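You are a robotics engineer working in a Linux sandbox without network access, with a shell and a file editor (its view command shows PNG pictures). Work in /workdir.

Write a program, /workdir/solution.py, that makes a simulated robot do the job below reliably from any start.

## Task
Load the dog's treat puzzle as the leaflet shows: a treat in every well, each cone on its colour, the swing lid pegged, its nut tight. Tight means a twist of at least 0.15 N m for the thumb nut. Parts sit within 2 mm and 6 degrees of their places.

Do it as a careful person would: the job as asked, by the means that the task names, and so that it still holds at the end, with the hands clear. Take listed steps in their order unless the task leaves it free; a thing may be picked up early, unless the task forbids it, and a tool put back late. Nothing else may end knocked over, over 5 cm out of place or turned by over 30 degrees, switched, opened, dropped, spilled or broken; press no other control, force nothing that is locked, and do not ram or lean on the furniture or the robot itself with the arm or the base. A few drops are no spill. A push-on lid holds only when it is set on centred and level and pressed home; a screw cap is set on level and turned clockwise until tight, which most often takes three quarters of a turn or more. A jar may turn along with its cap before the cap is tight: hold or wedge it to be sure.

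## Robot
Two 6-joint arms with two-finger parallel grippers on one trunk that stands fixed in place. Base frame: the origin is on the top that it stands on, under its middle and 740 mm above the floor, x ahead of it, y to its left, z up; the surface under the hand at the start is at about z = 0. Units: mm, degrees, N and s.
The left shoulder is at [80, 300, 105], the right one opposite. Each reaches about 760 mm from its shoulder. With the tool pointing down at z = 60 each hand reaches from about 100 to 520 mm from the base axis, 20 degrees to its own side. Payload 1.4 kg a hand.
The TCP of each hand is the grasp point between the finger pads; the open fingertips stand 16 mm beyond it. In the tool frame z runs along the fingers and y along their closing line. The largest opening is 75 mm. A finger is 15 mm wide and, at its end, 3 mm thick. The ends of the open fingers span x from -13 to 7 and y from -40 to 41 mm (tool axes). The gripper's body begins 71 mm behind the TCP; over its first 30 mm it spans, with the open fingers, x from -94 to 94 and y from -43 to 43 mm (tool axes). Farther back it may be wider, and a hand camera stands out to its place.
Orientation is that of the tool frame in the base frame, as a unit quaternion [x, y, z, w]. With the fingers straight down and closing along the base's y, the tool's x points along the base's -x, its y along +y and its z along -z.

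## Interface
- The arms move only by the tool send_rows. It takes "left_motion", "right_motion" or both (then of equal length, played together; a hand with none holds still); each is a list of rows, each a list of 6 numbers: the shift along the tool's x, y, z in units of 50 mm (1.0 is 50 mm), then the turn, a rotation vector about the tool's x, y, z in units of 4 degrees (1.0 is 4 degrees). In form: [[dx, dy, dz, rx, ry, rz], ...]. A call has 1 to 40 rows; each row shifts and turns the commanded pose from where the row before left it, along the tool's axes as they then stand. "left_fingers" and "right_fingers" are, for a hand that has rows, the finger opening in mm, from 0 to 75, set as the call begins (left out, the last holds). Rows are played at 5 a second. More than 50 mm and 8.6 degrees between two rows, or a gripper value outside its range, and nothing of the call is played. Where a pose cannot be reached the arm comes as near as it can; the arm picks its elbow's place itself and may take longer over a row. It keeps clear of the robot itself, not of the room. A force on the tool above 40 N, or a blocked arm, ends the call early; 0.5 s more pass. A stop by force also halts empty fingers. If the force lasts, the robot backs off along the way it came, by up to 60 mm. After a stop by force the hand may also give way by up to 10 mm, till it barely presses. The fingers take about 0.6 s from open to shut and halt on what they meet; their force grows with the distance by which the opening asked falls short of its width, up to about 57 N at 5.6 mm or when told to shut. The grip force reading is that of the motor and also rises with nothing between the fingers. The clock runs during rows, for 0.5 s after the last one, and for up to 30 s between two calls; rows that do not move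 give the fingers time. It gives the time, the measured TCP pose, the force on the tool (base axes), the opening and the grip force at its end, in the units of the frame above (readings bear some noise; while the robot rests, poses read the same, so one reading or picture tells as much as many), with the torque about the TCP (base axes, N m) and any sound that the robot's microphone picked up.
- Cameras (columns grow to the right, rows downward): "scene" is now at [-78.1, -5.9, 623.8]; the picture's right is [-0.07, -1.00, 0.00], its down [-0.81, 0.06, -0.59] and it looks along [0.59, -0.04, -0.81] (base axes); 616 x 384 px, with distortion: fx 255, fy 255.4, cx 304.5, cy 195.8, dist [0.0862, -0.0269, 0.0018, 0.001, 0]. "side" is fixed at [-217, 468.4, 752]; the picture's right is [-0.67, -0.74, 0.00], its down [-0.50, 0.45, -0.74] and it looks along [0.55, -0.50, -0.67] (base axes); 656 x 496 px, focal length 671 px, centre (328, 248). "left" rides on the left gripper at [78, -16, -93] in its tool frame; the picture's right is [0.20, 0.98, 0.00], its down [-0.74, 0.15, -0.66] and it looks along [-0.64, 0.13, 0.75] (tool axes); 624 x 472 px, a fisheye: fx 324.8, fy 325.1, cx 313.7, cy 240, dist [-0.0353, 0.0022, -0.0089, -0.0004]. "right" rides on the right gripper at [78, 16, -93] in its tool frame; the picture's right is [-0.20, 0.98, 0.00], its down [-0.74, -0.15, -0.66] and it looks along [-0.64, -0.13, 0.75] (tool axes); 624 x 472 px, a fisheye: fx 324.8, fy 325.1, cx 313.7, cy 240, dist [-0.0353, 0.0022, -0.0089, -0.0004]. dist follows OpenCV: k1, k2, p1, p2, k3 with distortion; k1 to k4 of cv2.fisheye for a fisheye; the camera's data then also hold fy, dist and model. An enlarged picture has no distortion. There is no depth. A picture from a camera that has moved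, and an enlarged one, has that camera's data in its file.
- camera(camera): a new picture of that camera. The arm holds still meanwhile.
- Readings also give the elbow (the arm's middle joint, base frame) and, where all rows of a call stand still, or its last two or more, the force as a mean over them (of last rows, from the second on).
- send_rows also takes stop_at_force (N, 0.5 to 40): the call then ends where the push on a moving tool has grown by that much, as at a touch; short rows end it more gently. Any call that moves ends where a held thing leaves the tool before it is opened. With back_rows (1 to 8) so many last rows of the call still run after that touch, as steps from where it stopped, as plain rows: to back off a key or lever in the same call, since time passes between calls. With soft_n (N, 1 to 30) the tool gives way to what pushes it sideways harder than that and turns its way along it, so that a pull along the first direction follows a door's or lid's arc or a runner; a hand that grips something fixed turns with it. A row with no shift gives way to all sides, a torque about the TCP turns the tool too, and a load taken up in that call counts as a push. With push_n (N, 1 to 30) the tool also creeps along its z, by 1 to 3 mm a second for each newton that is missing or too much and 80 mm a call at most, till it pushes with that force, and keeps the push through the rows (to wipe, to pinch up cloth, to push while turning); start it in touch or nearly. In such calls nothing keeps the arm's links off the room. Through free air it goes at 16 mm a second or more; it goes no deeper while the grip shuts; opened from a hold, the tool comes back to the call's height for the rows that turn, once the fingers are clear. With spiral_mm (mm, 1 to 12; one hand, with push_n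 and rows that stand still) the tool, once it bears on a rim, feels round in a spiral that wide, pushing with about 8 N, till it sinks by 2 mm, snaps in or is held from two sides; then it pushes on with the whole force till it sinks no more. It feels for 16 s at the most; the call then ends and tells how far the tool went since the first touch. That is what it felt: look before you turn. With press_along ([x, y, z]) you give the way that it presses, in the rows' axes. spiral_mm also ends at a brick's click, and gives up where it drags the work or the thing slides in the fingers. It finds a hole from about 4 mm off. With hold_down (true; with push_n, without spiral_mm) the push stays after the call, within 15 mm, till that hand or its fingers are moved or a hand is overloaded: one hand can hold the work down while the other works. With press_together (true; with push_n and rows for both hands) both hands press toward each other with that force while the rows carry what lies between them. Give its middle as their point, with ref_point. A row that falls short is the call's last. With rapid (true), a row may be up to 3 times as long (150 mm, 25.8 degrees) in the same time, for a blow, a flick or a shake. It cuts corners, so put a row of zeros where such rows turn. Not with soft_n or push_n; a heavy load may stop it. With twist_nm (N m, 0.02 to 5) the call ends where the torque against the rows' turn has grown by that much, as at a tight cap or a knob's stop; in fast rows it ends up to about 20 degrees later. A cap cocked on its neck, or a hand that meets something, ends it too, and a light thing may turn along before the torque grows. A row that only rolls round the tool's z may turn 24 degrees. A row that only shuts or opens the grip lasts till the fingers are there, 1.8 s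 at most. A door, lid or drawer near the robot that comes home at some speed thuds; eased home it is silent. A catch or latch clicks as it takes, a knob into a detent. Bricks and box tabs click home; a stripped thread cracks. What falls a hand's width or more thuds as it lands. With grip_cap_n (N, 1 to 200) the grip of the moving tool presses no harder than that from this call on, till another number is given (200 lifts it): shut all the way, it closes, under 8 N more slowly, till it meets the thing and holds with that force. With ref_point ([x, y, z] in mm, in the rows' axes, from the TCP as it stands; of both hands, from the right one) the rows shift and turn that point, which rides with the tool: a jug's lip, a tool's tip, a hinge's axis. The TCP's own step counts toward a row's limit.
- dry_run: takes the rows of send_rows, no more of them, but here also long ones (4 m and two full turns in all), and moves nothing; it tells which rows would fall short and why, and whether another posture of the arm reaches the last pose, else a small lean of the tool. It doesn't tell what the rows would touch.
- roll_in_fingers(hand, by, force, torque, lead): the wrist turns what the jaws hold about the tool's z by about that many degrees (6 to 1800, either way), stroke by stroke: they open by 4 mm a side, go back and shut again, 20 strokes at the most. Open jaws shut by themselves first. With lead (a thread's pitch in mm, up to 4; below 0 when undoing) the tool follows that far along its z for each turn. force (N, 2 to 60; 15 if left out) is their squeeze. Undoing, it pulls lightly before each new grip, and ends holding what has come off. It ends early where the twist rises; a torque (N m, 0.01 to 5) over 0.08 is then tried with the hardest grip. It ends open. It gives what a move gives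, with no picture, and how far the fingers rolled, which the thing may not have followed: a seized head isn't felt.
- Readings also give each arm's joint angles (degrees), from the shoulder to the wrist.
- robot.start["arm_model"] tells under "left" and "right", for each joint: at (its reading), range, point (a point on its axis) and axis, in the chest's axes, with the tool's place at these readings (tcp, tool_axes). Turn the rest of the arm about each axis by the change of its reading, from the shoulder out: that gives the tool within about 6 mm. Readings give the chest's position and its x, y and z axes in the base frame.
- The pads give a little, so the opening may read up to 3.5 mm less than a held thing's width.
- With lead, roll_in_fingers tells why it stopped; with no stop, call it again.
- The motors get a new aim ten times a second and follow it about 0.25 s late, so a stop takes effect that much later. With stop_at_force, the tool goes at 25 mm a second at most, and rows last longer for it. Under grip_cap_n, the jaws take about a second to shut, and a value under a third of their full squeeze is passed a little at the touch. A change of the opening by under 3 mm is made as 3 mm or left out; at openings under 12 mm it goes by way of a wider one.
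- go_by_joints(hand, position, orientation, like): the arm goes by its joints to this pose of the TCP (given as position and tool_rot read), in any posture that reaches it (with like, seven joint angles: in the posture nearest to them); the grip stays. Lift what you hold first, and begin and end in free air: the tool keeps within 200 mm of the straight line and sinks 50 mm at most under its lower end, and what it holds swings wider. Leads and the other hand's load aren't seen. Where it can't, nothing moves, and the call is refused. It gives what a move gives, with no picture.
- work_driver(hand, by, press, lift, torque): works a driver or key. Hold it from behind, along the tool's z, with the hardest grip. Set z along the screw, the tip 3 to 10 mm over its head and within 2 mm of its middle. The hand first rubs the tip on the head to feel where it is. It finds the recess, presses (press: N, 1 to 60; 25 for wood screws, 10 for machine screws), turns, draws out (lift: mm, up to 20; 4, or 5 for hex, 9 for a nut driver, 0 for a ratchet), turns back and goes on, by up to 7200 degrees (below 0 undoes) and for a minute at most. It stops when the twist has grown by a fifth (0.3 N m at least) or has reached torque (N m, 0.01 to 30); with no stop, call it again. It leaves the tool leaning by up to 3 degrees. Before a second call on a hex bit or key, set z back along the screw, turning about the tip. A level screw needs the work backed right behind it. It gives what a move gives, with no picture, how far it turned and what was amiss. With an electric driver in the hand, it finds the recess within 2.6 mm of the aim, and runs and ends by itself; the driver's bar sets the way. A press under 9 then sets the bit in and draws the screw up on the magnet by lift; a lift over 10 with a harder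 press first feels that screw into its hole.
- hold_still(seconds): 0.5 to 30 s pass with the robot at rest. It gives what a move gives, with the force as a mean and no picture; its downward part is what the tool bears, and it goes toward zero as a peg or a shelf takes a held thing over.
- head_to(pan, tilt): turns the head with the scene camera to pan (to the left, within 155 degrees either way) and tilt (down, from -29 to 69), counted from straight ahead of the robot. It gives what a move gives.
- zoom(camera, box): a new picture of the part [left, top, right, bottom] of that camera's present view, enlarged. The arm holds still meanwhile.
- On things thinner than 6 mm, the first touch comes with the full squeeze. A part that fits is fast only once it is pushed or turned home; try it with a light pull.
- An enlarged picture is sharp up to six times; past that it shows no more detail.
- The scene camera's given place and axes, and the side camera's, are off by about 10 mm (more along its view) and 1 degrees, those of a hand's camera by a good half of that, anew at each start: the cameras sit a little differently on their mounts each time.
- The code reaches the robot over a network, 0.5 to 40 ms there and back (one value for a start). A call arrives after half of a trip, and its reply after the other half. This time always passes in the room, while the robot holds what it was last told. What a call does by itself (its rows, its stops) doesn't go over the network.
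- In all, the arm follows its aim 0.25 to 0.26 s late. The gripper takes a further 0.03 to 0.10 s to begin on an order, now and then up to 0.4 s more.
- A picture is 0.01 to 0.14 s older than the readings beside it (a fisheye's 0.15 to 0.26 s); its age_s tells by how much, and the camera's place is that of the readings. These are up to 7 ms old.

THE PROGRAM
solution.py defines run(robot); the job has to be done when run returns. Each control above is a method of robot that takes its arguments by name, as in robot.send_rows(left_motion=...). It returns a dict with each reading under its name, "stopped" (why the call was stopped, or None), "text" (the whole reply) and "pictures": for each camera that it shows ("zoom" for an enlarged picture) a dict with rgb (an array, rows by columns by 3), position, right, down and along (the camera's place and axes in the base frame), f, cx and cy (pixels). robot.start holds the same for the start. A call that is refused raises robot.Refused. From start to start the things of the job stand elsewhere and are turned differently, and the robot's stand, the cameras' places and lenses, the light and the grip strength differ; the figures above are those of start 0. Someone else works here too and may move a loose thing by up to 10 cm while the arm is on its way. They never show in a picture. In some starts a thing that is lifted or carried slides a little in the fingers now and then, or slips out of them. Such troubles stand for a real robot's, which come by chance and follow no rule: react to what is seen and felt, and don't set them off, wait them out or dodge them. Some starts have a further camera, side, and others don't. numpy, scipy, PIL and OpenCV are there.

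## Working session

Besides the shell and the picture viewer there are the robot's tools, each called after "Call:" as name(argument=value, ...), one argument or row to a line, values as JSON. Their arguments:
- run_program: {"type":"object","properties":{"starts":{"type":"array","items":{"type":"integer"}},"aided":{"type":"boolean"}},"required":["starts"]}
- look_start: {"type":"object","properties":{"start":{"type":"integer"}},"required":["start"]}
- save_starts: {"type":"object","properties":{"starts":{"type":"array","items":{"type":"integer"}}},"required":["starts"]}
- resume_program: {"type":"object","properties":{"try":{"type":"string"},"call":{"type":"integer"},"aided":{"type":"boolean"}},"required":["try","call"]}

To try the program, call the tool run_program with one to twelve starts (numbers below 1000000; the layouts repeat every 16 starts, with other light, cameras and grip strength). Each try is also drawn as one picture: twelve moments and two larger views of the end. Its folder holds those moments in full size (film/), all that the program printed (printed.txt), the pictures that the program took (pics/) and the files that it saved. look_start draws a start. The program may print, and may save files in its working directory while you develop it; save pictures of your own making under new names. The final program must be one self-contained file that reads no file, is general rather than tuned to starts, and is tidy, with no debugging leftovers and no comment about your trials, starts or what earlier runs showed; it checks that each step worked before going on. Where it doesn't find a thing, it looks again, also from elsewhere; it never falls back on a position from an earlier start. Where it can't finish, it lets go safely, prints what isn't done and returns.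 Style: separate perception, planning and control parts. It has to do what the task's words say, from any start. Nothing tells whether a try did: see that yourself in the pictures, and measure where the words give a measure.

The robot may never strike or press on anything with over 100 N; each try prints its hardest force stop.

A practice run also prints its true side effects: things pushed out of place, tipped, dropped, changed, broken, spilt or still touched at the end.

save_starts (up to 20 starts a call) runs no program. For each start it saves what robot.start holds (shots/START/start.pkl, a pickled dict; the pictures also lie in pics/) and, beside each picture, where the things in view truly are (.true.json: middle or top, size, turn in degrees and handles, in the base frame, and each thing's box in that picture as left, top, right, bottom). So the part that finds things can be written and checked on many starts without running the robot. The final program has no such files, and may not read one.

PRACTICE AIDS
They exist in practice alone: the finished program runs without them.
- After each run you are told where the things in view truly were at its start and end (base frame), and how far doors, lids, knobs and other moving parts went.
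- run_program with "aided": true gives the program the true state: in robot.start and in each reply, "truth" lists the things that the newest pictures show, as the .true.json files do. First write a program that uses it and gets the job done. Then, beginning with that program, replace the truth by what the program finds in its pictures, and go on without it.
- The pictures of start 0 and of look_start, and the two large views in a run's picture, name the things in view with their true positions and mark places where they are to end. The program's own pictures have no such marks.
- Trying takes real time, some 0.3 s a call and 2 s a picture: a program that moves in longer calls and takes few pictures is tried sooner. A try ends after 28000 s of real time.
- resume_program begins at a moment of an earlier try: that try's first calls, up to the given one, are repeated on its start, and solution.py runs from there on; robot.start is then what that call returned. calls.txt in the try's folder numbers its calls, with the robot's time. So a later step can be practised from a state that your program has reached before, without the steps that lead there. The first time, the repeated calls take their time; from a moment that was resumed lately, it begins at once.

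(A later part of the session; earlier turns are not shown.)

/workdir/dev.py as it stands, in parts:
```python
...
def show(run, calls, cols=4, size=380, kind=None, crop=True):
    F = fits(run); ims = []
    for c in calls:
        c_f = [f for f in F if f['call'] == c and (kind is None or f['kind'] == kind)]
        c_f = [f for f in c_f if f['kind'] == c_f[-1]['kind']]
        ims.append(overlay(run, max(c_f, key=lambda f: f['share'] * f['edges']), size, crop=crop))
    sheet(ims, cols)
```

```bash
cd /workdir && cat prog/e_control.py prog/f_job.py
```

```text
# ======================================================================================================================
# Control
# ======================================================================================================================

DITHER = np.outer((-1) ** np.arange(12) * np.linspace(1, 0, 12, endpoint=False), [0.7, 0.6, -0.8, 1.0, 1.5, 1.5])
FRICTION_LAG = np.array([0.2, 0.3, 0.15, 0.3, 0.35, 0.3])
PARK_BEARING = 75.0


class Setback(Exception):
    """A step did not go as expected; the table has to be looked at again."""


class Arm:
    """Moves one arm to true poses. Its joints sag and stick, so every aim is checked against the readings."""

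    def __init__(self, robot, side):
        self.robot, self.side = robot, side
        self.model = Kinematics(robot.start, side)
        self._note(robot.start)
        self.lens = View(robot.start["pictures"][side])
        self.mount = inv(self.reading) @ self.lens.pose
        self.command, self.trim = self.joints, np.zeros(6)
        self.held, self.hold = None, None       # the kind in the fingers, and its pose in the tool's frame
        self.parked = None

    def _note(self, reply):
        rotation = Rotation.from_quat(reply[self.side + "_tool_rot"]).as_rotvec(degrees=True)
        self.reading = shift(reply[self.side + "_position"]) @ turn(rotation)
        self.joints = self.model.inverse(self.reading)
        self.width = reply[self.side + "_gripper_width"]
        self.torque = np.array(reply[self.side + "_moment"])

    @property
    def pose(self):
        return self.model.pose(self.joints)

    @property
    def points(self):
        load = [] if self.held is None else [apply(self.hold, self.held.points[::4])]
        return np.vstack([hand_points(self.width), *load])

    def rows(self, path):
        poses = self.model.forward(np.vstack([self.command, path]))
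        steps = inv(poses[:-1]) @ poses[1:]
        return np.c_[steps[:, :3, 3] / 50, rotation_of(steps) / 4]

    def play(self, path, **options):
        """Commands the joint angles, one to a row."""
        self.parked = None
        for start in range(0, len(path), 40):
            part = path[start:start + 40]
            reply = self.robot.send_rows(**{self.side + "_motion": self.rows(part).tolist()}, **options)
            self._note(reply)
            self.command = part[-1]
            if reply["stopped"]:
                self.command = self.joints + self.trim
                raise Setback(f"the {self.side} arm was stopped: {reply['stopped']}")

    def follow(self, joints, step=28.0, **options):
        """Passes through the joint angles in rows of at most step mm, and comes to rest."""
        way = np.vstack([self.command, joints + self.trim])
        rows = self.rows(way[1:])
        run = np.r_[0, np.cumsum(np.maximum(norm(rows[:, :3]) * 50 / step, norm(rows[:, 3:]) * 4 / 6) + 1e-6)]
        at = np.linspace(0, run[-1], int(run[-1]) + 2)[1:]
        self.play(np.array([np.interp(np.r_[at, at[-1]], run, column) for column in way.T]).T, **options)

    def line(self, pose, step=12.0, **options):
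        """Goes straight to the pose, leading each joint by as much as its friction holds it back."""
        first = self.model.pose(self.command - self.trim)
        joints = self.model.joints(between(first, pose, 2 + int(norm(gap(pose, first)[:3]) / 10)))
        self.follow(joints + FRICTION_LAG * np.clip((joints - self.joints) / 0.6, -1, 1), step, **options)

    def settle(self, pose, within=0.6):
        """Comes to rest at the pose. A fading dither shakes the joints out of their friction."""
        aim = self.model.joints(pose)
        if norm(gap(pose, self.pose)[:3]) > 6:
            self.line(pose)
        for gain in (0.9, 0.6, 0.5, 0.4, 0.4, 0.3):
            self.play(aim + self.trim + np.vstack([DITHER, np.zeros((2, 6))]))
            miss = gap(pose, self.pose)[:3]
            self.trim = np.clip(self.trim + gain * (aim - self.joints), -1.5, 1.5)
            if norm(miss * [1, 1, 0.5]) < within:
                break

    def lower(self, pose, stage=8.0):
        """Goes straight down to the pose in stages, and gives up where it is held up. Returns the height left."""
        height = self.pose[2, 3] - pose[2, 3]
        for z in np.linspace(height, 0, 2 + int(abs(height) / stage))[1:]:
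            self.line(shift(0, 0, z) @ pose, step=5.0)
            if self.pose[2, 3] - pose[2, 3] - z > 3.5:
                break
        return self.pose[2, 3] - pose[2, 3]

    def rise(self, straight=0.0):
        """Goes up by so much without turning, and on to travelling height."""
        here = self.pose
        if straight:
            self.line(eased(self.model, shift(0, 0, straight) @ here[None])[0], step=7.0)
            here = self.pose
        top = eased(self.model, here[None], self.points)[0]
        if top[2, 3] > here[2, 3] + 3:
            self.follow(self.model.joints(eased(self.model, between(here, top, 6))))

    def cross(self, pose, walls, **options):
        """Goes at travelling height to the pose, or to above it."""
        self.rise()
        ends = eased(self.model, np.array([self.pose, pose]), self.points)
        self.follow(plan_crossing(self.model, *ends, self.points, walls), **options)

    def descend(self, pose):
        self.follow(self.model.joints(eased(self.model, between(self.pose, pose, 6))), step=16.0)

    def can_reach(self, pose):
        """Asks the robot whether its own body is in the way between here and the pose."""
        rows = self.rows(self.model.joints(between(self.pose, pose, 8)) + self.trim)
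        return "fall short" not in self.robot.dry_run(**{self.side + "_motion": rows.tolist()})["text"]

    def park(self, walls, bearing=PARK_BEARING):
        if self.parked != bearing:
            self.cross(self.model.polar(bearing * np.sign(self.model.base[1]), 240, 195.0, tilt=10.0), walls)
            self.parked = bearing

    def fingers(self, opening):
        return {self.side + "_fingers": float(np.clip(opening, 0, 75))}

    def set_fingers(self, opening, **options):
        self.play(np.tile(self.command, (3, 1)), **self.fingers(opening), **options)

    def grip(self, kind, hold):
        self.set_fingers(0, grip_cap_n=kind.squeeze)
        self.play(np.tile(self.command, (3, 1)))
        self.held, self.hold = kind, hold
        if not self.holding():
            self.let_go()
            raise Setback(f"the fingers did not close on the {kind.name}")

    def holding(self):
        return self.held is not None and -6 < self.width - self.held.width < 4.5

    def let_go(self, play=4.0):
        kind, self.held = self.held, None
        self.set_fingers(max(self.width, kind.width) + 2 * play, grip_cap_n=200)

    def feel_in(self, radius):
        """Presses down and searches in a spiral for the way in."""
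        reply = self.robot.send_rows(**{self.side + "_motion": [[0.0] * 6] * 3}, push_n=6, spiral_mm=radius,
                                     press_along=(-UP @ self.pose[:3, :3]).tolist())
        self.resume(reply)

    def screw(self, angle, torque):
        reply = self.robot.roll_in_fingers(hand=self.side, by=angle, force=25, torque=torque, lead=THREAD_PITCH)
        self.held = None
        self.resume(reply)
        return reply

    def resume(self, reply):
        """Takes over after a call in which the robot chose the way."""
        self._note(reply)
        self.command = self.joints + self.trim

    def _correct(self, view):
        """Gives a picture its true pose. The arm creeps on after a move; the picture tells how far."""
        self.reading = shift(view.eye - (self.reading @ self.mount)[:3, 3]) @ self.reading
        self.joints = self.model.inverse(self.reading)
        view.pose = self.model.camera(self.joints, view.pose)
        return view

    def raw_look(self):
        return View(self.robot.camera(camera=self.side)["pictures"][self.side])

    def look(self):
        return self._correct(self.raw_look())

    def look_closely(self, points):
        """An enlarged picture of the points."""
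        pixels = self.lens.pixels(apply(self.lens.pose @ inv(self.pose @ self.mount @ self.model.camera_slip), points))
        reply = self.robot.zoom(camera=self.side, box=box_around(pixels, self.lens.size))
        return self._correct(View(reply["pictures"]["zoom"]))

    def hidden(self, view, load=True):
        """The mask of what the fingers, and what they hold, cover in a picture."""
        solids = [apply(self.pose, finger(side, self.width)[part]) for side in (-1, 1) for part in (slice(18), slice(12, None))]
        if load and self.held is not None:
            solids += [apply(self.pose @ self.hold, solid) for solid in self.held.solids]
        return view.cover(solids, grow=round(0.8 * view.scale(self.pose[:3, 3])))


def box_around(pixels, size, spare=22):
    half = max(55, np.ptp(pixels, axis=0).max() / 2 + spare)
    middle = (pixels.min(0) + pixels.max(0)) / 2
    return [int(edge) for edge in np.r_[np.maximum(middle - half, 0), np.minimum(middle + half, size)]]


# ======================================================================================================================
# The job
# ======================================================================================================================

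TABLE_BOX = (-60, 760, -640, 660)
BOARD_BOX = (40, 600, -400, 450)
ON_LEVEL = [20, 20, 1.0, 0.15, 0.15, 10]      # spreads for a fit: x, y, z and the turns about them
UNKNOWN = [20, 20, 20, 4, 4, 10]
STANDING = [20, 20, 2.5, 2.5, 2.5, 30]
IN_HAND = [1.5, 0.5, 1.0, 0.7, 1.2, 1.5]
SLID = [8, 1, 8, 2, 15, 5]
TIGHT = 0.3


class Job:
    def __init__(self, robot):
        self.robot = robot
        self.arms = {side: Arm(robot, side) for side in ("left", "right")}
        self.models = {side: arm.model for side, arm in self.arms.items()}
        self.steps = leaflet_steps()
        self.table = Table([model.base for model in self.models.values()], sum(self.steps, []))
        self.scene_error = np.eye(4)
        self.scene = None

    # ------------------------------------------------------------------------------------------------- looking around

    def use(self, side):
        """That arm, with the other one out of its way."""
        for other, arm in self.arms.items():
            if other != side and arm.parked is None:
                arm.park(self.table.walls())
        return self.arms[side]

    def nearest_arm(self, point):
        return self.use(min(self.models, key=lambda side: norm(self.models[side].base - point)))

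    def scene_view(self, points=None):
        if points is None:
            view = self.scene = View(self.robot.camera(camera="scene")["pictures"]["scene"])
        else:
            pixels = self.scene.pixels(points)
            box = np.clip(np.r_[pixels.min(0), pixels.max(0)], 0, np.tile(self.scene.size, 2))
            view = View(self.robot.zoom(camera="scene", box=[int(edge) for edge in box])["pictures"]["zoom"])
        view.pose = self.scene_error @ view.pose
        return view

    def get_bearings(self):
        table = self.table
        view = View(self.robot.start["pictures"]["scene"])
        table.board = search_board(view, BOARD_BOX)
        table.leaflet, table.trays = search_furniture(view, TABLE_BOX, table.board)
        self.robot.head_to(pan=0, tilt=62)
        for side in self.arms:
            self.calibrate(self.use(side), anchored=side == "right")

    def calibrate(self, arm, anchored):
        """Finds the errors of an arm and its camera from several looks at the board, starting anew if that moves."""
        table, sightings, views, poses = self.table, [], [], []
        for _ in range(4 * SIGHTINGS):
            poses = poses or list(plan_sightings(arm.model, arm.lens, arm.mount, table))
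            pose = eased(arm.model, poses.pop()[None], arm.points)[0]
            arm.cross(pose, table.walls(), **arm.fingers(75))
            arm.settle(pose, within=10)
            views.append(arm.raw_look())
            seen = locate_board(views[-1], table.board, UNKNOWN)
            if seen is None:
                continue
            if norm(gap(seen, table.board)[:2]) > 18:
                anchored, poses, sightings = False, [] if sightings else poses, []
            board, table.board = table.board, levelled(seen)
            anchor = board if not sightings else anchor
            sightings = sightings[1 - SIGHTINGS:] + [(arm.model.inverse(views[-1].pose @ inv(arm.mount)), views[-1].pose,
                                                      inv(views[-1].pose) @ seen)]
            if len(sightings) == SIGHTINGS:
                tips = find_fingertips(views, arm.mount)
                table.board, misfit = arm.model.calibrate(sightings, views[0].rays(tips) @ views[0].pose[:3, :3])
                if misfit < 2.2:
                    if anchored:
                        arm.model.stand, table.board = anchor @ inv(table.board) @ arm.model.stand, anchor
                    return
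        raise Setback(f"the {arm.side} camera could not be calibrated on the board")

    def survey(self, bearing=PARK_BEARING):
        """Maps the table with the scene camera, whose errors the board shows."""
        table = self.table
        for arm in self.arms.values():
            arm.park(table.walls(), bearing)
        whole = self.scene_view()
        rough = search_board(whole, BOARD_BOX)
        corners = [[x, y, 0] for x in (-140, 140) for y in (-100, 100)]
        seen = locate_board(self.scene_view(apply(rough, corners)), rough, UNKNOWN)
        if seen is not None:
            correction = table.board @ inv(seen)
            self.scene_error, whole.pose = correction @ self.scene_error, correction @ whole.pose
        table.leaflet, table.trays = search_furniture(whole, TABLE_BOX, table.board)
        table.loose = []
        for xs in ((-30, 300), (220, 560)):
            for ys in ((-620, -130), (-240, 260), (150, 640)):
                self.take_stock(self.scene_view([[x, y, 0] for x in xs for y in ys]))

    def take_stock(self, view):
        table = self.table
        for kind in PARTS:
            for agreement, pose in find_parts(view, kind, table.level):
                thing = Thing(kind, pose, 12 * max(0.0, 0.75 - agreement))
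                known = [other for other in table.loose if other.kind is kind and norm(other.middle - thing.middle) < 18]
                if table.may_be_loose(thing) and all(thing.doubt < other.doubt for other in known):
                    table.loose = [other for other in table.loose if other not in known] + [thing]

    def see_board(self, arm):
        """A picture of the hand's camera, with which the board's pose is brought up to date."""
        view = arm.look()
        board = locate_board(view, self.table.board, ON_LEVEL, arm.hidden(view))
        if board is None:
            raise Setback("the board is not where it was")
        self.board_seen = board
        self.table.board = levelled(board)
        return view

    # --------------------------------------------------------------------------------------------------------- taking

    def see_thing(self, arm, thing, within):
        view = arm.look()
        hidden = arm.hidden(view)
        patches = [pose for _, pose in find_parts(view, thing.kind, lambda _: thing.pose[2, 3])
                   if norm(gap(pose, thing.pose)[:2]) < within]
        pose = locate_part(view, thing.kind, [thing.pose, *patches], STANDING, 5, hidden)
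        if pose is None or norm(gap(pose, thing.pose)[:2]) > within:
            raise Setback(f"the {thing.kind.name} is not where it was seen")
        return pose

    def choose_grasp(self, arm, move, pose):
        """The best tool poses, in its own frame, on a thing that is now seen at this pose."""
        thing = move.thing
        mapped = Thing(thing.kind, shift(*gap(thing.pose, pose)[:2], 0) @ pose)
        cost = rate(arm.model, mapped.pose @ grasps(thing.kind), thing.kind.width + 2 * JAW_PLAY, self.table.blocks(thing), 22)
        cost += move.onward[:, None]
        order = np.argsort(cost, axis=None)[:np.isfinite(cost).sum()]
        if not len(order):
            raise Setback(f"there is no way to take the {thing.kind.name}")
        return grasps(thing.kind).reshape(-1, 4, 4)[order]

    def take(self, arm, move):
        thing, kind, walls = move.thing, move.thing.kind, self.table.walls()
        opening = arm.fingers(kind.width + 2 * JAW_PLAY)
        arm.cross(thing.pose @ self.choose_grasp(arm, move, thing.pose)[0], walls, **opening)
        pose = self.see_thing(arm, thing, 22)
        choices = self.choose_grasp(arm, move, pose)
        grasp = next((grasp for grasp in choices[:25] if arm.can_reach(pose @ grasp)), None)
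        if grasp is None:
            raise Setback(f"the robot's body is in the way of the {kind.name}")
        above = shift(0, 0, kind.height - kind.grip + 10)
        arm.cross(pose @ grasp, walls)
        arm.descend(above @ pose @ grasp)
        arm.settle(eased(arm.model, above @ pose @ grasp[None])[0], within=2)
        closer = self.see_thing(arm, Thing(kind, pose), 8)
        pose = aligned(kind, closer, pose)
        if arm.lower(pose @ grasp, stage=14) > 3.5:
            raise Setback(f"the fingers met something beside the {kind.name}")
        hold = inv(arm.pose) @ pose
        hold[1, 3] = -(hold[:3, :3] @ UP)[1] * (kind.grip + BITE)
        arm.grip(kind, hold)
        self.table.loose.remove(thing)
        arm.rise(straight=22)

    # -------------------------------------------------------------------------------------------------------- placing

    def see_load(self, arm):
        """Measures how the part lies in the fingers."""
        kind = arm.held
        if not arm.holding():
            raise Setback(f"the {kind.name} has slipped out of the fingers")
        expected = arm.pose @ arm.hold
        view = arm.look() if kind is LID else arm.look_closely(apply(expected, kind.points))
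        hidden = arm.hidden(view, load=False)
        expected = arm.pose @ arm.hold
        pinch = arm.pose @ shift(0, 0, FINGERTIP - BITE)
        pose = locate_part(view, kind, [expected], IN_HAND, 2.5, hidden, pinch)
        if pose is None:
            pose = locate_part(view, kind, [expected], SLID, 10, hidden, pinch)
        if pose is None:
            raise Setback(f"the {kind.name} cannot be made out in the fingers")
        arm.hold = inv(arm.pose) @ aligned(kind, pose, expected)

    def choose_heading(self, arm, place):
        turns = headings(place.kind)
        cost = rate_placing(arm.model, self.table, place, turns @ inv(arm.hold))
        if not np.isfinite(cost.min()):
            raise Setback(f"the {place.kind.name} cannot be brought to its place as it is held")
        return turns[cost.argmin()]

    def bring(self, arm, place):
        """Carries the load to just over its place, centred by the camera. Returns the tool's pose at height 0."""
        for _ in range(3):
            heading, board = self.choose_heading(arm, place), self.table.board
            arm.cross(place.pose(board, place.entry) @ heading @ inv(arm.hold), self.table.walls())
            self.see_board(arm)
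            if norm(gap(board, self.table.board)) < 10:
                break
        self.see_load(arm)
        over = shift(0, 0, place.entry + 4.5)
        arm.descend(over @ place.pose(self.board_seen, 0) @ heading @ inv(arm.hold))
        for attempt in range(4):
            aim = over @ place.pose(self.board_seen, 0) @ heading
            arm.settle(aim @ inv(arm.hold), within=0.5 if attempt else 1.5)
            self.see_board(arm)
            if attempt == 0:
                self.see_load(arm)
            miss = gap(over @ place.pose(self.board_seen, 0) @ heading, arm.pose @ arm.hold)
            if norm(miss[:2]) < 0.5:
                break
        return place.pose(self.board_seen, 0) @ heading @ inv(arm.hold)

    def put(self, arm, place):
        tool = self.bring(arm, place)
        left = arm.lower(shift(0, 0, place.release - 1.5) @ tool, stage=9) - 1.5
        if left > place.entry - place.release - 3.5 and place.kind is not NUT:
            arm.feel_in(3)
            tool = shift(*gap(arm.pose, tool)[:2], 0) @ tool
            left = arm.lower(shift(0, 0, place.release - 1.5) @ tool, stage=9) - 1.5
        if place.kind is NUT:
            arm.screw(1500, TIGHT)
        else:
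            arm.let_go(1.5 if place.kind is TREAT else 4.0)
        arm.rise(straight=place.kind.height - place.kind.grip + 5)
        self.check(arm, place)
        place.filled = True

    def check(self, arm, place):
        view = self.see_board(arm)
        expected = place.pose(self.board_seen)
        hidden = arm.hidden(view)
        if place.kind is TREAT:
            hidden |= ~view.cover([apply(place.pose(self.board_seen, 0), lathed([(WELL_RADIUS - 1, 0)]))])
        pose = locate_part(view, place.kind, [expected], STANDING, 5, hidden)

    def set_down(self, arm, spot):
        """Sets the load down on a free spot."""
        kind = arm.held
        tools = spot @ headings(kind) @ inv(arm.hold)
        cost = rate(arm.model, tools, kind.width + 2 * JAW_PLAY, self.table.blocks(), 22)
        tool = tools[cost.argmin()]
        arm.cross(tool, self.table.walls())
        arm.descend(shift(0, 0, 12) @ tool)
        arm.settle(shift(0, 0, 12) @ tool, within=2)
        arm.lower(shift(0, 0, -1) @ tool)
        self.table.loose.append(Thing(kind, arm.pose @ arm.hold))
        arm.let_go()
        arm.rise(straight=kind.height - kind.grip + 5)

    # ------------------------------------------------------------------------------------------------------ the whole

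    def advance(self, places):
        move = plan_move(self.models, self.table, places)
        if move is None:
            raise Setback(f"no {places[0].kind.name} is in sight and in reach")
        arm = self.use(move.side)
        self.take(arm, move)
        if move.spot is None:
            self.put(arm, move.place)
        else:
            self.set_down(arm, move.spot)

    def recover(self):
        """Empties the hands and looks at everything again."""
        for arm in self.arms.values():
            if arm.holding():
                arm.rise(straight=25)
                spots = free_spots(self.table, Thing(arm.held, arm.pose @ arm.hold))
                self.set_down(arm, spots[0])
            elif arm.parked is None:
                arm.held = None
                arm.rise(straight=25)
        self.survey()

    def run(self):
        self.get_bearings()
        self.survey()
        for step in self.steps:
            setbacks = 0
            while setbacks < 2 and (places := [place for place in step if not place.filled]):
                try:
                    self.advance(places)
                except Setback:
                    setbacks += 1
                    self.recover()


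def aligned(kind, pose, like):
    """The same pose of a part, turned within its symmetry to be nearest to another."""
    angle = rotation_of(inv(pose) @ like)[2]
    return pose @ about("z", angle - wrap(angle, kind.period) if kind.period else angle)


def run(robot):
    Job(robot).run()
```

```bash
cd /workdir && cat devtail.py dev.py ed.py build.sh
```

```text
# ---- development tracing (not part of the final program)
import pickle as _pk, time as _tm, traceback as _tb
np.set_printoptions(precision=1, suppress=True, linewidth=200)
_LOG = open('trace.txt', 'w'); _S = dict(n=0, t=0, calls=0, fits=[], job=None)
def _log(*a): print('[%d %.0fs]' % (_S['calls'], _S['t']), *a, file=_LOG, flush=True)
class _Spy:
    def __init__(s, r): s._r = r; s.start = r.start; s.Refused = r.Refused
    def __getattr__(s, k):
        def call(**kw):
            r = getattr(s._r, k)(**kw); _S['calls'] += 1; _S['t'] = r.get('time_s', _S['t'])
            if r.get('truth'): _S['truth'] = r['truth']
            if r.get('stopped') or k in ('roll_in_fingers',) or 'spiral_mm' in kw or 'twist_nm' in kw or (k == 'dry_run' and 'short' in r['text']):
                _log(k, '|', ' '.join(l for l in r['text'].split('\n') if not l.startswith(('left_', 'right_', 'chest', 'head', 'time')))[:500])
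            return r
        return call
_vi = View.__init__
def _vinit(s, p): _vi(s, p); s.call = _S['calls']
View.__init__ = _vinit
def _wrap(owner, name, show):
    f = getattr(owner, name) if owner else globals()[name]
    def g(*a, **k):
        out = f(*a, **k)
        m = show(out, *a, **k)
        if m is not None: _log(name, m)
        return out
    setattr(owner, name, g) if owner else globals().__setitem__(name, g)
def _fit(out, view, kind, guess, spread, reach, hidden=None, pivot=None):
    _S['last'] = _S.get('last', [])[-8:] + [out]
    _S['fits'].append(dict(call=view.call, cam=view.pose, kind=kind.name, guess=guess, pose=out.pose, share=out.share, edges=out.edges, spread=spread, reach=reach, pivot=pivot,
                           hidden=None if hidden is None else np.packbits(hidden), board=getattr(_S['job'], 'board_seen', None)))
def _q(pose):
    f = [x for x in _S['last'] if x.pose is pose] or _S['last'][-1:]
    return '%s q=%.2f/%d' % ('NONE' if pose is None else '', f[0].share, f[0].edges)
_wrap(None, 'fit', _fit)
_wrap(None, 'locate_board', lambda o, v, g, *a: '%s %s' % (_q(o), '' if o is None else gap(o, g)))
_wrap(None, 'locate_part', lambda o, v, k, g, *a: '%s %s %s' % (k.name, _q(o), '' if o is None else '%s at %s' % (gap(o, g[0]), o[:3, 3])))
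_wrap(None, 'plan_move', lambda m, *a: m and '%s %s from %s to %s cost %.1f' % (m.side, m.thing.kind.name, m.thing.pose[:3, 3], m.place.xy if m.spot is None else m.spot[:3, 3], m.cost))
_wrap(Kinematics, 'calibrate', lambda o, s, *a: 'misfit %.2f board %s %.1f dq %s slip %s stand %s' % (o[1], o[0][:3, 3], yaw_of(o[0]), s.offsets, gap(s.camera_slip, np.eye(4)), gap(s.stand, np.eye(4))))
_wrap(Arm, 'settle', lambda o, s, p, **k: '%s' % gap(p, s.pose) if k.get('within', 0) < 5 else None)
_wrap(Arm, 'lower', lambda o, s, p, **k: 'left %.1f %s' % (o, gap(p, s.pose)[:2]))
_wrap(Arm, 'grip', lambda o, s, k, h: 'width %.1f hold %s tilt %.0f q %s' % (s.width, h[:3, 3], 180 - lean_of(s.pose), s.joints.round()))
_wrap(Job, 'survey', lambda o, s, *a: ' '.join('%s(%.0f,%.0f|%.1f)' % (t.kind.name, *t.pose[:2, 3], t.doubt) for t in s.table.loose) + ' trays %s leaflet %s err %s' % ([t[:2, 3].tolist() for t in s.table.trays], s.table.leaflet[:2, 3], gap(s.scene_error, np.eye(4))))
_si = Setback.__init__
def _sinit(s, *a): _si(s, *a); _log('SETBACK', *a)
Setback.__init__ = _sinit
_ji = Job.__init__
def _jinit(s, r): _ji(s, r); _S['job'] = s
Job.__init__ = _jinit
_run = run
def run(robot):
    try: _run(_Spy(robot))
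    except Exception: _log(_tb.format_exc()); print(_tb.format_exc()[-400:])
    finally: _pk.dump(_S['fits'], open('fits.pkl', 'wb'))
import glob, json, pickle, sys, time
from PIL import Image
for _f in sorted(glob.glob('/workdir/prog/[a-z]_*.py')): exec(compile(open(_f).read(), _f, 'exec'))
np.set_printoptions(precision=2, suppress=True, linewidth=170)
def load(path):
    d = json.load(open(path + '.json')); d['rgb'] = np.array(Image.open(path + '.png').convert('RGB')); return View(d)
def dots(im, px, c, r=0):
    for p in np.reshape(px, (-1, 2)):
        if np.abs(p).max() < 5000: cv2.circle(im, tuple(np.round(p).astype(int).tolist()), r, c, -1)
def rect(T, size, n=40):
    t = np.linspace(-1, 1, n); o = np.ones(n)
    return apply(T, np.c_[np.r_[t, t, o, -o] * size[0] / 2, np.r_[o, -o, t, t] * size[1] / 2, np.zeros(4 * n)])
def sheet(ims, cols, name='tmp/m.png'):
    h = max(i.shape[0] for i in ims); w = max(i.shape[1] for i in ims); rows = -(-len(ims) // cols)
    out = np.zeros((rows * h, cols * w, 3), np.uint8)
    for k, i in enumerate(ims): out[k // cols * h:k // cols * h + i.shape[0], k % cols * w:k % cols * w + i.shape[1]] = i
    Image.fromarray(out).save(name)
NAMES = {'round dog treat': 'treat', 'locking peg': 'peg', 'spacer ring': 'spacer', 'red hiding cone': 'red cone', 'green hiding cone': 'green cone', 'yellow hiding cone': 'yellow cone'}
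KIND = {k.name: k for k in PARTS + (BOARD,)}
def fitview(run, f):
    v = load(picfile(run, f['call'])); v.pose = f['cam']; return v
def picfile(run, call):
    C = [int(l.split()[0]) for l in open(run + '/calls.txt') if l.split()[-1] in ('camera', 'zoom')]
    P = sorted((p[:-4] for p in glob.glob(run + '/pics/*.png') if '/000_' not in p), key=lambda p: int(p.split('/')[-1].split('_')[0]))
    if len(P) < len(C): return P[len(P) - len(C) + C.index(call + C[-len(P)] - min(f['call'] for f in fits(run)))]
    return P[C.index(call)]
def fithidden(v, f): return None if f['hidden'] is None else np.unpackbits(f['hidden'])[:v.size.prod()].reshape(v.size[::-1]) > 0
def overlay(run, f, size=400, pose=None, crop=True):
    v = fitview(run, f); k = KIND[f['kind']]; pose = f['pose'] if pose is None else pose; hid = fithidden(v, f)
    pts = [circle(*c[:4])[0] for c in k.circles] + ([outline(v, pose, k.solids, 100)[0]] if k.solids else [])
    px = v.pixels(apply(pose, np.vstack(pts))); im = np.clip(255 * (v.image / 255) ** .8, 0, 255).astype(np.uint8)
    c = np.clip((px.min(0) + px.max(0)) / 2, 0, v.size); h = min(max(np.ptp(px, axis=0).max() * .85, 30), 312) if crop else 312
    if not crop: c = v.size / 2
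    s = size / (2 * h); M = np.float32([[s, 0, size / 2 - s * c[0]], [0, s, size / 2 - s * c[1]]])
    im = cv2.warpAffine(im, M, (size, size), flags=cv2.INTER_CUBIC)
    if hid is not None:
        m = cv2.warpAffine(np.uint8(hid), M, (size, size)); im[(m > 0) & (cv2.erode(m, np.ones((3, 3))) == 0)] = (90, 90, 0)
    found, n = match_edges(v, k, pose, 3, hid)
    dots(im, (px - c) * s + size / 2, (255, 255, 255)); dots(im, (found[:, 3:5] - c) * s + size / 2, (0, 255, 0), 1)
    cv2.putText(im, '%d %s %.2f' % (f['call'], f['kind'], f['share']), (4, 14), 0, .45, (255, 255, 0), 1); return im
def fits(run): return pickle.load(open(run + '/fits.pkl', 'rb'))
def show(run, calls, cols=4, size=380, kind=None, crop=True):
    F = fits(run); ims = []
    for c in calls:
        c_f = [f for f in F if f['call'] == c and (kind is None or f['kind'] == kind)]
        c_f = [f for f in c_f if f['kind'] == c_f[-1]['kind']]
        ims.append(overlay(run, max(c_f, key=lambda f: f['share'] * f['edges']), size, crop=crop))
    sheet(ims, cols)
import glob
def rep(a, b, n=1):
    hits = [p for p in glob.glob('/workdir/prog/*.py') + ['/workdir/devtail.py'] if a in open(p).read()]
    assert len(hits) == 1, (len(hits), a)
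    s = open(hits[0]).read(); assert n == 0 or s.count(a) == n, (s.count(a), a)
    open(hits[0], 'w').write(s.replace(a, b))
def cut(a, z, b):
    """replace from a up to (not including) z"""
    hits = [p for p in glob.glob('/workdir/prog/*.py') if a in open(p).read()]
    assert len(hits) == 1, (len(hits), a)
    s = open(hits[0]).read(); assert s.count(a) == 1, a
    i = s.index(a); j = s.index(z, i + len(a)) if z else len(s)
    open(hits[0], 'w').write(s[:i] + b + s[j:])
#!/bin/sh
cd /workdir; cat prog/[a-z]_*.py > solution.py
[ "$1" = final ] || cat devtail.py >> solution.py
python3 -c "import solution" && wc -l solution.py
```

```bash
cd /workdir && ls runs | tail -8; ls runs/010_start11 | head; grep -v dry_run runs/010_start0/trace.txt | cut -c1-200 | head -50
```

```text
006_start27
006_start4
007_start0
008_start4
009_start4
010_start0
010_start11
010_start5
calls.txt
film
film.png
fits.pkl
pics
printed.txt
solution.py
trace.txt
[5 13s] locate_board  q=0.87/414 [ -7.1 -18.7  -4.6   0.9   0.3  -1.3]
[8 19s] locate_board  q=0.51/261 [  1.8 -10.4  -3.2  -0.1   0.2  -0.1]
[11 25s] locate_board  q=0.62/315 [15.   4.6  0.9  1.6 -1.   1. ]
[14 30s] locate_board  q=0.88/446 [-7.7  3.5 -3.3  1.  -0.6 -0.7]
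[17 35s] locate_board  q=0.52/265 [-5.4  3.1 -7.   0.5 -0.4 -0.5]
[20 41s] locate_board  q=0.69/351 [ -2.9 -12.5  -5.2   0.9   0.9   0.1]
[23 46s] locate_board  q=0.83/420 [ 2.4 -2.  -0.8 -0.4 -0.4  0.5]
[23 46s] calibrate misfit 0.97 board [374.4 -67.1  33. ] 74.4 dq [ 0.1 -0.4 -0.6 -0.1 -0.7  3.5] slip [-2.7  1.7 -4.3  0.2  0.4 -0.3] stand [ 0.   0.  -7.3  0.8 -0.1  0. ]
[27 62s] locate_board  q=0.71/358 [ 6.4 22.6  7.6  2.7 -4.6  0.4]
[30 68s] locate_board  q=0.92/466 [ -4.6 -11.   -6.4   0.7  -5.    0.1]
[33 74s] locate_board  q=1.00/507 [ 6.9 20.5 -2.1  3.7 -4.7 -0.8]
[36 81s] locate_board  q=0.95/482 [ -2.1 -15.6   4.2   2.2  -5.1   0.2]
[39 86s] locate_board  q=0.86/436 [-4.8 -4.  -5.4  1.  -5.   0.2]
[42 93s] locate_board  q=0.96/486 [ 5.9 20.9 -2.1  3.9 -4.5 -0.7]
[45 99s] locate_board  q=0.95/482 [ -0.8 -17.2   4.1   2.2  -5.    0.1]
[48 105s] locate_board  q=0.86/434 [-4.9 -3.2 -5.3  1.  -4.9  0.3]
[51 111s] locate_board  q=0.95/483 [ 5.  20.6 -2.2  4.  -4.5 -0.7]
[54 118s] locate_board  q=0.96/489 [ -0.6 -16.7   4.2   2.2  -5.    0.2]
[57 124s] locate_board  q=0.87/439 [-4.9 -3.8 -5.1  1.  -5.   0.3]
[60 130s] locate_board  q=0.94/476 [ 5.2 20.5 -2.5  4.  -4.5 -0.8]
[63 136s] locate_board  q=0.94/479 [  0.1 -17.3   4.    2.2  -5.    0.1]
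[66 142s] locate_board  q=0.86/436 [-5.3 -2.7 -5.   1.  -5.   0.3]
[69 148s] locate_board  q=0.95/483 [ 5.7 19.8 -2.3  4.  -4.5 -0.8]
[72 155s] locate_board  q=0.95/481 [ -0.4 -16.5   4.2   2.2  -5.    0.1]
[75 161s] locate_board  q=0.85/431 [-5.2 -3.5 -5.3  1.  -4.9  0.3]
[78 167s] locate_board  q=0.95/483 [ 5.4 20.4 -2.3  4.  -4.5 -0.8]
[81 174s] locate_board  q=0.95/482 [ -0.3 -17.    4.2   2.2  -5.    0.1]
[84 179s] locate_board  q=0.86/435 [-5.5 -3.1 -5.5  1.  -4.9  0.4]
[87 186s] locate_board  q=0.95/481 [ 6.2 19.9 -2.3  4.  -4.5 -0.9]
[90 192s] locate_board  q=0.98/499 [ -0.8 -16.7   4.3   2.3  -5.    0.1]
[93 198s] locate_board  q=0.85/431 [-5.2 -3.6 -5.8  1.  -5.   0.3]
[96 204s] locate_board  q=0.94/478 [ 6.  20.4 -2.3  4.  -4.5 -0.8]
[99 211s] locate_board  q=0.95/484 [ -0.7 -16.7   4.2   2.2  -5.    0.1]
[102 217s] locate_board  q=0.87/441 [-5.1 -3.3 -5.3  1.  -5.   0.3]
[105 223s] locate_board  q=0.95/480 [ 5.4 19.8 -2.1  4.  -4.5 -0.8]
[108 229s] locate_board  q=0.96/486 [ -0.3 -16.4   4.    2.2  -5.    0.1]
[108 229s] SETBACK the right camera could not be calibrated on the board
[108 229s] Traceback (most recent call last):
  File "solution.py", line 1445, in run
    try: _run(_Spy(robot))
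         ~~~~^^^^^^^^^^^^^
  File "solution.py", line 1392, in run
    Job(robot).run()
    ~~~~~~~~~~~~~~^^
  File "solution.py", line 1373, in run
    self.get_bearings()
    ~~~~~~~~~~~~~~~~~^^
  File "solution.py", line 1150, in get_bearings
    self.calibrate(self.use(side), anchored=side == "right")
    ~~~~~~~~~~~~~~^^^^^^^^^^^^^^^^^^^^^^^^^^^^^^^^^^^^^^^^^^
```

View /workdir/start0/pics/000_scene.png

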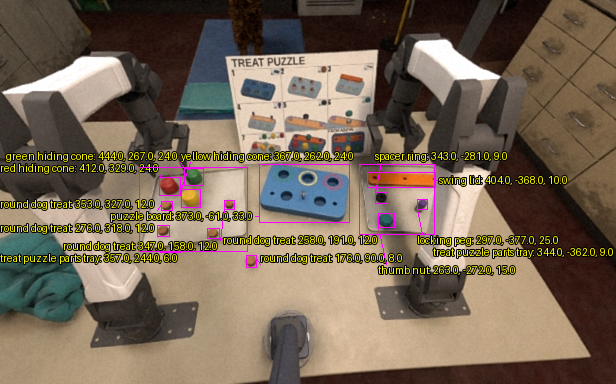

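```bash
cd /workdir && grep -v dry_run runs/010_start11/trace.txt | cut -c1-170 | awk 'NR>17' | grep -v "settle" | sed -n 45,190p
```

```text
[207 264s] locate_board  q=1.00/264 [-0.7 -0.7  0.1  0.  -0.   0. ]
[208 264s] locate_part swing lid  q=0.77/95 [ 0.1  0.5 -2.1  0.3  0.2 -0.7] at [234.    5.   80.1]
[212 272s] locate_board  q=0.99/256 [ 0.1  0.   0.3  0.  -0.  -0.1]
[213 272s] locate_part swing lid  q=0.76/95 [-0.1  0.2 -0.3 -0.  -0.   0.1] at [233.3   4.2  69.6]
[218 286s] locate_board  q=0.98/254 [ 0.2 -0.3  0.4  0.  -0.  -0.1]
[221 292s] locate_board  q=0.98/257 [ 0.4  0.2  0.2  0.  -0.  -0. ]
[224 299s] locate_board  q=0.99/258 [ 0.1  0.   0.3  0.  -0.  -0. ]
[228 304s] lower left 17.7 [-0.1 -0.6]
[232 308s] locate_board  q=0.70/273 [-1.1  0.5  0.5  0.  -0.   0.2]
[232 308s] locate_part swing lid  q=0.78/129 [-0.1  1.  -1.1  0.2  0.1  0. ] at [234.    5.5  32.3]
[232 308s] plan_move right peg from [ 303.7 -386.2    4. ] to (-90.0, 36.0) cost 1.1
[234 312s] locate_part peg  q=0.95/124 [ 3.6 -6.1  0.6 -5.1 -5.7  6.4] at [ 307.2 -392.2    4.6]
[239 318s] locate_part peg  q=0.87/119 [ 1.2 -1.3  0.4 -2.4 -2.3 -4.2] at [ 308.4 -393.5    5. ]
[242 322s] lower left 1.4 [-0.9 -0.2]
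[244 325s] grip width 20.9 hold [-1.7 -0.1 41.7] tilt 6 q [-19.   5. 117.  53.  94.  10.]
[248 332s] locate_board  q=0.78/238 [-0.4 -0.6 -0.7 -0.   0.   0.2]
[249 332s] locate_part peg NONE q=0.33/31 
[249 332s] locate_part peg  q=0.75/77 [-2.4 -4.3  2.5 -8.2  4.  -0.2] at [214.2 -89.2  86.9]
[252 337s] locate_board  q=0.71/195 [ 1.2  1.1 -0.3  0.   0.  -0.2]
[253 337s] locate_part peg NONE q=0.48/51 
[253 337s] locate_part peg  q=0.53/57 [-1.5 -0.6 -0.6 -1.7  3.   0.4] at [214.3 -87.1  48.5]
[258 350s] locate_board  q=0.71/205 [ 0.5 -0.3 -0.2  0.  -0.  -0.1]
[265 370s] locate_board  q=0.71/204 [-0.2 -0.2 -0.5  0.   0.   0. ]
[267 374s] locate_board  q=0.72/206 [-0.1  0.6 -0.3  0.  -0.   0.1]
[271 378s] lower left 0.5 [ 0.2 -1.1]
[275 382s] locate_board  q=0.75/270 [-0.1 -0.3 -0.4  0.   0.  -0.1]
[275 382s] locate_part peg NONE q=0.49/77 
[275 382s] plan_move right peg from [ 307.5 -324.4    4. ] to (90.0, 36.0) cost 1.8
[277 385s] locate_part peg  q=0.90/115 [ 2.8 -5.1 -0.4 -3.8 -6.5  2.3] at [ 310.3 -329.5    3.6]
[283 395s] locate_part peg  q=0.79/111 [ 2.7 -2.  -1.1 -3.8 -0.   5.5] at [ 313.  -331.5    2.5]
[286 399s] lower left 0.4 [0.2 0.2]
[288 402s] grip width 21.4 hold [-2.5  0.1 40.7] tilt 5 q [ -8.   4. 119.  54.  94.  24.]
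[293 410s] locate_board  q=0.40/84 [-0.2  0.   0.4 -0.  -0.  -0.1]
[294 410s] locate_part peg NONE q=0.27/25 
[294 410s] locate_part peg  q=0.53/41 [-0.6  0.4  8.  -3.6 -2.5 -0.4] at [257.7  94.5  94. ]
[298 419s] locate_board NONE q=0.21/58 
[298 419s] SETBACK the board is not where it was
[310 446s] lower left 26.4 [-14.6 -12.8]
[315 453s] locate_board  q=0.73/371 [ 0.5  0.2  0.  -0.   0.   0.5]
[321 453s] survey thumb nut(188,-250|0.0) treat(111,207|0.0) peg(260,105|1.8) treat(141,334|0.0) spacer(348,-230|0.0) spacer(232,-265|3.3) red cone(458,-550|3.2) green co
[321 453s] plan_move left peg from [260.4 105.2  33. ] to (90.0, 36.0) cost 3.0
[323 460s] locate_part peg NONE q=0.14/22 
[323 460s] SETBACK the peg is not where it was seen
[327 467s] locate_board  q=0.73/371 [ 0.3  0.2 -0.  -0.   0.   0.4]
[333 467s] survey thumb nut(188,-250|0.0) treat(112,207|0.0) peg(260,105|1.8) treat(141,334|0.0) spacer(348,-230|0.0) spacer(231,-265|3.2) green cone(438,227|0.0) treat(4
[333 467s] plan_move right spacer from [ 347.7 -229.6    4. ] to (0.0, 36.0) cost 1.0
[335 471s] locate_part spacer NONE q=0.00/0 
[335 471s] SETBACK the spacer is not where it was seen
[339 478s] locate_board  q=0.73/371 [0.2 0.2 0.  0.  0.  0.4]
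[345 478s] survey thumb nut(188,-250|0.0) treat(112,207|0.0) peg(260,105|1.8) treat(141,334|0.0) spacer(347,-228|0.0) green cone(437,227|0.0) treat(447,399|0.0) red cone(
[345 478s] plan_move right spacer from [ 347.4 -228.1    4. ] to (0.0, 36.0) cost 1.0
[347 484s] locate_part spacer  q=1.00/130 [ 0.3 -0.1 -0.6 -0.1 -0.6 -2.6] at [ 347.7 -228.2    3.4]
[359 510s] locate_part spacer  q=0.95/106 [ 1.   0.4 -0.  -0.3 -0.1  1.9] at [ 348.7 -227.8    3.4]
[360 511s] lower left -0.1 [-0.2  1.6]
[363 517s] SETBACK the fingers did not close on the spacer
[369 525s] locate_board  q=0.73/371 [ 0.2  0.2  0.  -0.   0.   0.4]
[375 525s] survey thumb nut(188,-250|0.0) treat(112,207|0.0) peg(260,105|1.8) treat(141,334|0.0) green cone(438,227|0.0) treat(447,399|0.0) red cone(361,396|0.0) yellow c
[375 525s] plan_move right thumb nut from [ 187.7 -249.8    0. ] to (0.0, 36.0) cost 0.1
[377 533s] locate_part thumb nut  q=0.76/102 [ -4.4   5.3   0.9   3.4  -1.4 -45.9] at [ 183.2 -244.5    0.9]
[389 558s] locate_part thumb nut  q=0.52/64 [ 2.7  4.9 -8.1 -0.8 -0.8 -0.7] at [ 186.  -239.7   -7.2]
[392 562s] lower left 4.7 [-4.9 10. ]
[392 562s] SETBACK the fingers met something beside the thumb nut
[398 572s] locate_board  q=0.73/371 [ 0.3  0.2 -0.  -0.  -0.   0.4]
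[404 572s] survey thumb nut(195,-252|0.0) treat(111,207|0.0) peg(260,105|1.8) treat(141,334|0.0) green cone(438,227|0.0) treat(447,399|0.0) red cone(361,396|0.0) yellow c
[404 572s] plan_move right thumb nut from [ 195.4 -251.7    0. ] to (0.0, 36.0) cost 0.1
[406 580s] locate_part thumb nut  q=0.79/107 [-4.2  5.5 -0.9 -0.6 -1.4  0.2] at [ 191.2 -246.2   -0.9]
[417 604s] locate_part thumb nut  q=0.57/68 [ 1.1  2.9 -4.3  1.6 -1.4 -0.6] at [ 192.3 -243.3   -5.2]
[420 608s] lower left 2.5 [-5.2  9.4]
[422 611s] grip width 39.4 hold [-8.4 -0.1 20.9] tilt 1 q [ 31. -21. 146.  53.  90. -44.]
[426 617s] locate_board  q=0.60/191 [-1.2 -0.1  0.2  0.   0.   0.3]
[427 617s] locate_part thumb nut NONE q=0.24/28 
[427 617s] locate_part thumb nut NONE q=0.30/36 
[427 617s] SETBACK the thumb nut cannot be made out in the fingers
[439 647s] lower left -1.3 [-4.5  3.9]
[446 659s] locate_board  q=0.73/371 [ 0.2  0.2 -0.   0.  -0.   0.4]
[452 659s] survey treat(110,206|0.0) peg(258,105|1.8) thumb nut(117,-15|0.0) treat(138,333|0.0) green cone(435,228|0.0) treat(444,399|0.0) red cone(358,396|0.0) yellow co
[452 659s] plan_move left green cone from [435.3 228.    4. ] to (75.0, -40.0) cost 0.0
[454 666s] locate_part green cone  q=0.80/104 [ 3.5  0.6  2.6  1.5 -0.7 -4.2] at [438.8 228.6   6.6]
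[459 672s] locate_part green cone  q=0.76/99 [  0.1   0.7   1.6   1.3  -2.4 -11.1] at [438.8 229.3   8.2]
[462 676s] lower left 0.5 [-0.7 -0.4]
[464 679s] grip width 42.5 hold [ 0.6 -0.  30.5] tilt 4 q [12. 35. 79. 64. 92.  6.]
[469 685s] locate_board  q=0.70/320 [ 0.2 -0.4  0.5  0.   0.  -0.3]
[470 685s] locate_part green cone  q=0.53/52 [ 0.2 -0.9  0.7  0.7  0.7  0.4] at [322.3  62.5  83. ]
[473 690s] locate_board  q=0.66/244 [ 1.7 -0.1  0.7 -0.   0.   0.2]
[474 690s] locate_part green cone  q=0.52/52 [ 0.2  0.3  0.   0.3 -0.1 -0. ] at [322.4  62.5  38.1]
[476 693s] locate_board  q=0.67/255 [ 0.1 -0.2  0.7 -0.   0.   0. ]
[478 696s] lower left 2.9 [-0.1  0.5]
[482 700s] locate_board  q=0.58/284 [-1.  -0.2  2.1 -0.  -0.  -0.1]
[482 700s] locate_part green cone  q=0.63/82 [ 1.2 -0.7 -0.3  0.2 -1.6 -2.2] at [325.5  61.5  28.8]
[482 700s] plan_move left yellow cone from [406.4 287.9   4. ] to (0.0, -40.0) cost 0.1
[484 703s] locate_part yellow cone  q=0.75/98 [  3.7   1.3   3.3   0.7   0.2 -22.9] at [410.  289.2   7.3]
[489 708s] locate_part yellow cone  q=0.73/95 [ 0.4  0.3  0.6  1.3 -2.2 -4. ] at [410.5 289.4   7.9]
[492 713s] lower left -1.0 [-0.9  0.3]
[494 716s] grip width 42.5 hold [ 1. -0. 29.] tilt 3 q [ 3. 28. 90. 60. 91. -4.]
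[499 722s] locate_board  q=0.61/260 [-0.5 -0.4  0.3 -0.  -0.   0.1]
[500 722s] locate_part yellow cone  q=0.74/72 [ 2.  -0.1 -0.5  0.4  1.8  0.3] at [313.8 -11.8  84. ]
[503 727s] locate_board  q=0.59/200 [ 1.   0.4  0.5 -0.1 -0.   0.1]
[504 727s] locate_part yellow cone  q=0.79/78 [-0.2  0.2  0.2  0.6  0.5  0.3] at [307.7 -11.1  36.5]
[507 734s] locate_board  q=0.60/206 [ 0.3  0.3  0.6 -0.1 -0.   0.1]
[512 748s] locate_board  q=0.58/204 [-0.4 -0.5  0.5 -0.  -0.  -0.1]
[518 764s] locate_board  q=0.59/205 [ 0.1  0.2  0.4 -0.1 -0.   0.1]
[520 767s] lower left 0.7 [-0.1 -0.1]
[524 771s] locate_board  q=0.43/191 [-0.3  0.4  0.7 -0.  -0.  -0. ]
[524 771s] locate_part yellow cone  q=0.50/65 [ 1.8  0.1 -3.3 -1.2  0.2  7.6] at [311.4 -10.6  24.5]
[524 771s] plan_move left red cone from [358.1 396.3   4. ] to (-75.0, -40.0) cost 0.6
[526 775s] locate_part red cone  q=0.72/93 [2.8 2.3 3.5 0.9 0.4 4.3] at [361.  398.7   7.5]
[532 784s] locate_part red cone  q=0.69/90 [ 1.  -0.8  0.4  0.4 -1.1 -6. ] at [361.9 397.9   8. ]
[535 788s] lower left 1.0 [-0.7  0.1]
[537 791s] grip width 42.7 hold [ 0.6  0.  31. ] tilt 1 q [-17.  22.  99.  59.  90.  -2.]
[541 798s] locate_board  q=0.43/92 [-0.5 -0.8  0.4 -0.  -0.  -0.1]
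[542 798s] locate_part red cone  q=0.73/74 [ 0.6  0.6 -0.4 -1.5  1.4  0.1] at [293.5 -84.7  86.5]
[546 807s] locate_board NONE q=0.04/10 
[546 807s] SETBACK the board is not where it was
[554 826s] lower left 1.7 [-0.4  0.6]
[560 836s] locate_board  q=0.41/206 [-6.   0.1  0.1  0.1 -0.1  0.8]
[566 836s] survey treat(111,205|0.0) peg(260,104|1.8) thumb nut(117,-16|0.0) red cone(110,44|0.0) treat(141,332|0.0) treat(446,397|0.0) trays [[350.0, -307.5], [347.5, 28
[566 836s] plan_move right red cone from [110.1  44.4   0. ] to (-75.0, -40.0) cost 0.0
[568 846s] locate_part red cone  q=0.75/97 [-0.8  1.2  3.1  0.7  0.2 -9.1] at [109.2  45.5   3.1]
[579 870s] locate_part red cone  q=0.72/94 [-0.1  0.1  0.   1.3 -0.3 -3.9] at [109.1  45.6   3.2]
[582 874s] lower left -5.3 [-2.8  8.9]
[584 877s] grip width 42.7 hold [-9.2 -0.2 24.8] tilt 1 q [81. 26. 94. 59. 89.  3.]
[589 883s] locate_board  q=0.33/93 [-0.6 -0.1 -0.1 -0.   0.   0.2]
[590 883s] locate_part red cone  q=0.71/70 [ 1.2  1.2 -0.6 -2.   1.8 -0.1] at [302.1 -94.2  69. ]
[599 907s] locate_board NONE q=0.18/50 
[599 907s] SETBACK the board is not where it was
[613 939s] lower left 2.5 [-4.4  6.8]
[620 951s] locate_board  q=0.41/209 [-5.2 -1.2 -0.  -0.  -0.   0.5]
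[626 951s] survey treat(110,205|0.0) peg(259,104|1.7) thumb nut(117,-15|0.0) red cone(114,33|0.0) treat(139,332|0.0) treat(444,397|0.0) trays [[350.0, -307.5], [345.0, 28
```

```bash
cd /workdir && cat > tmp/s1.py <<'E'
exec(open('dev.py').read())
show('runs/010_start11',[234,239,249,253,275,294,377,389,406,417,427,347],cols=4,size=390)
E
python3 tmp/s1.py
```

```text
(no output)
```

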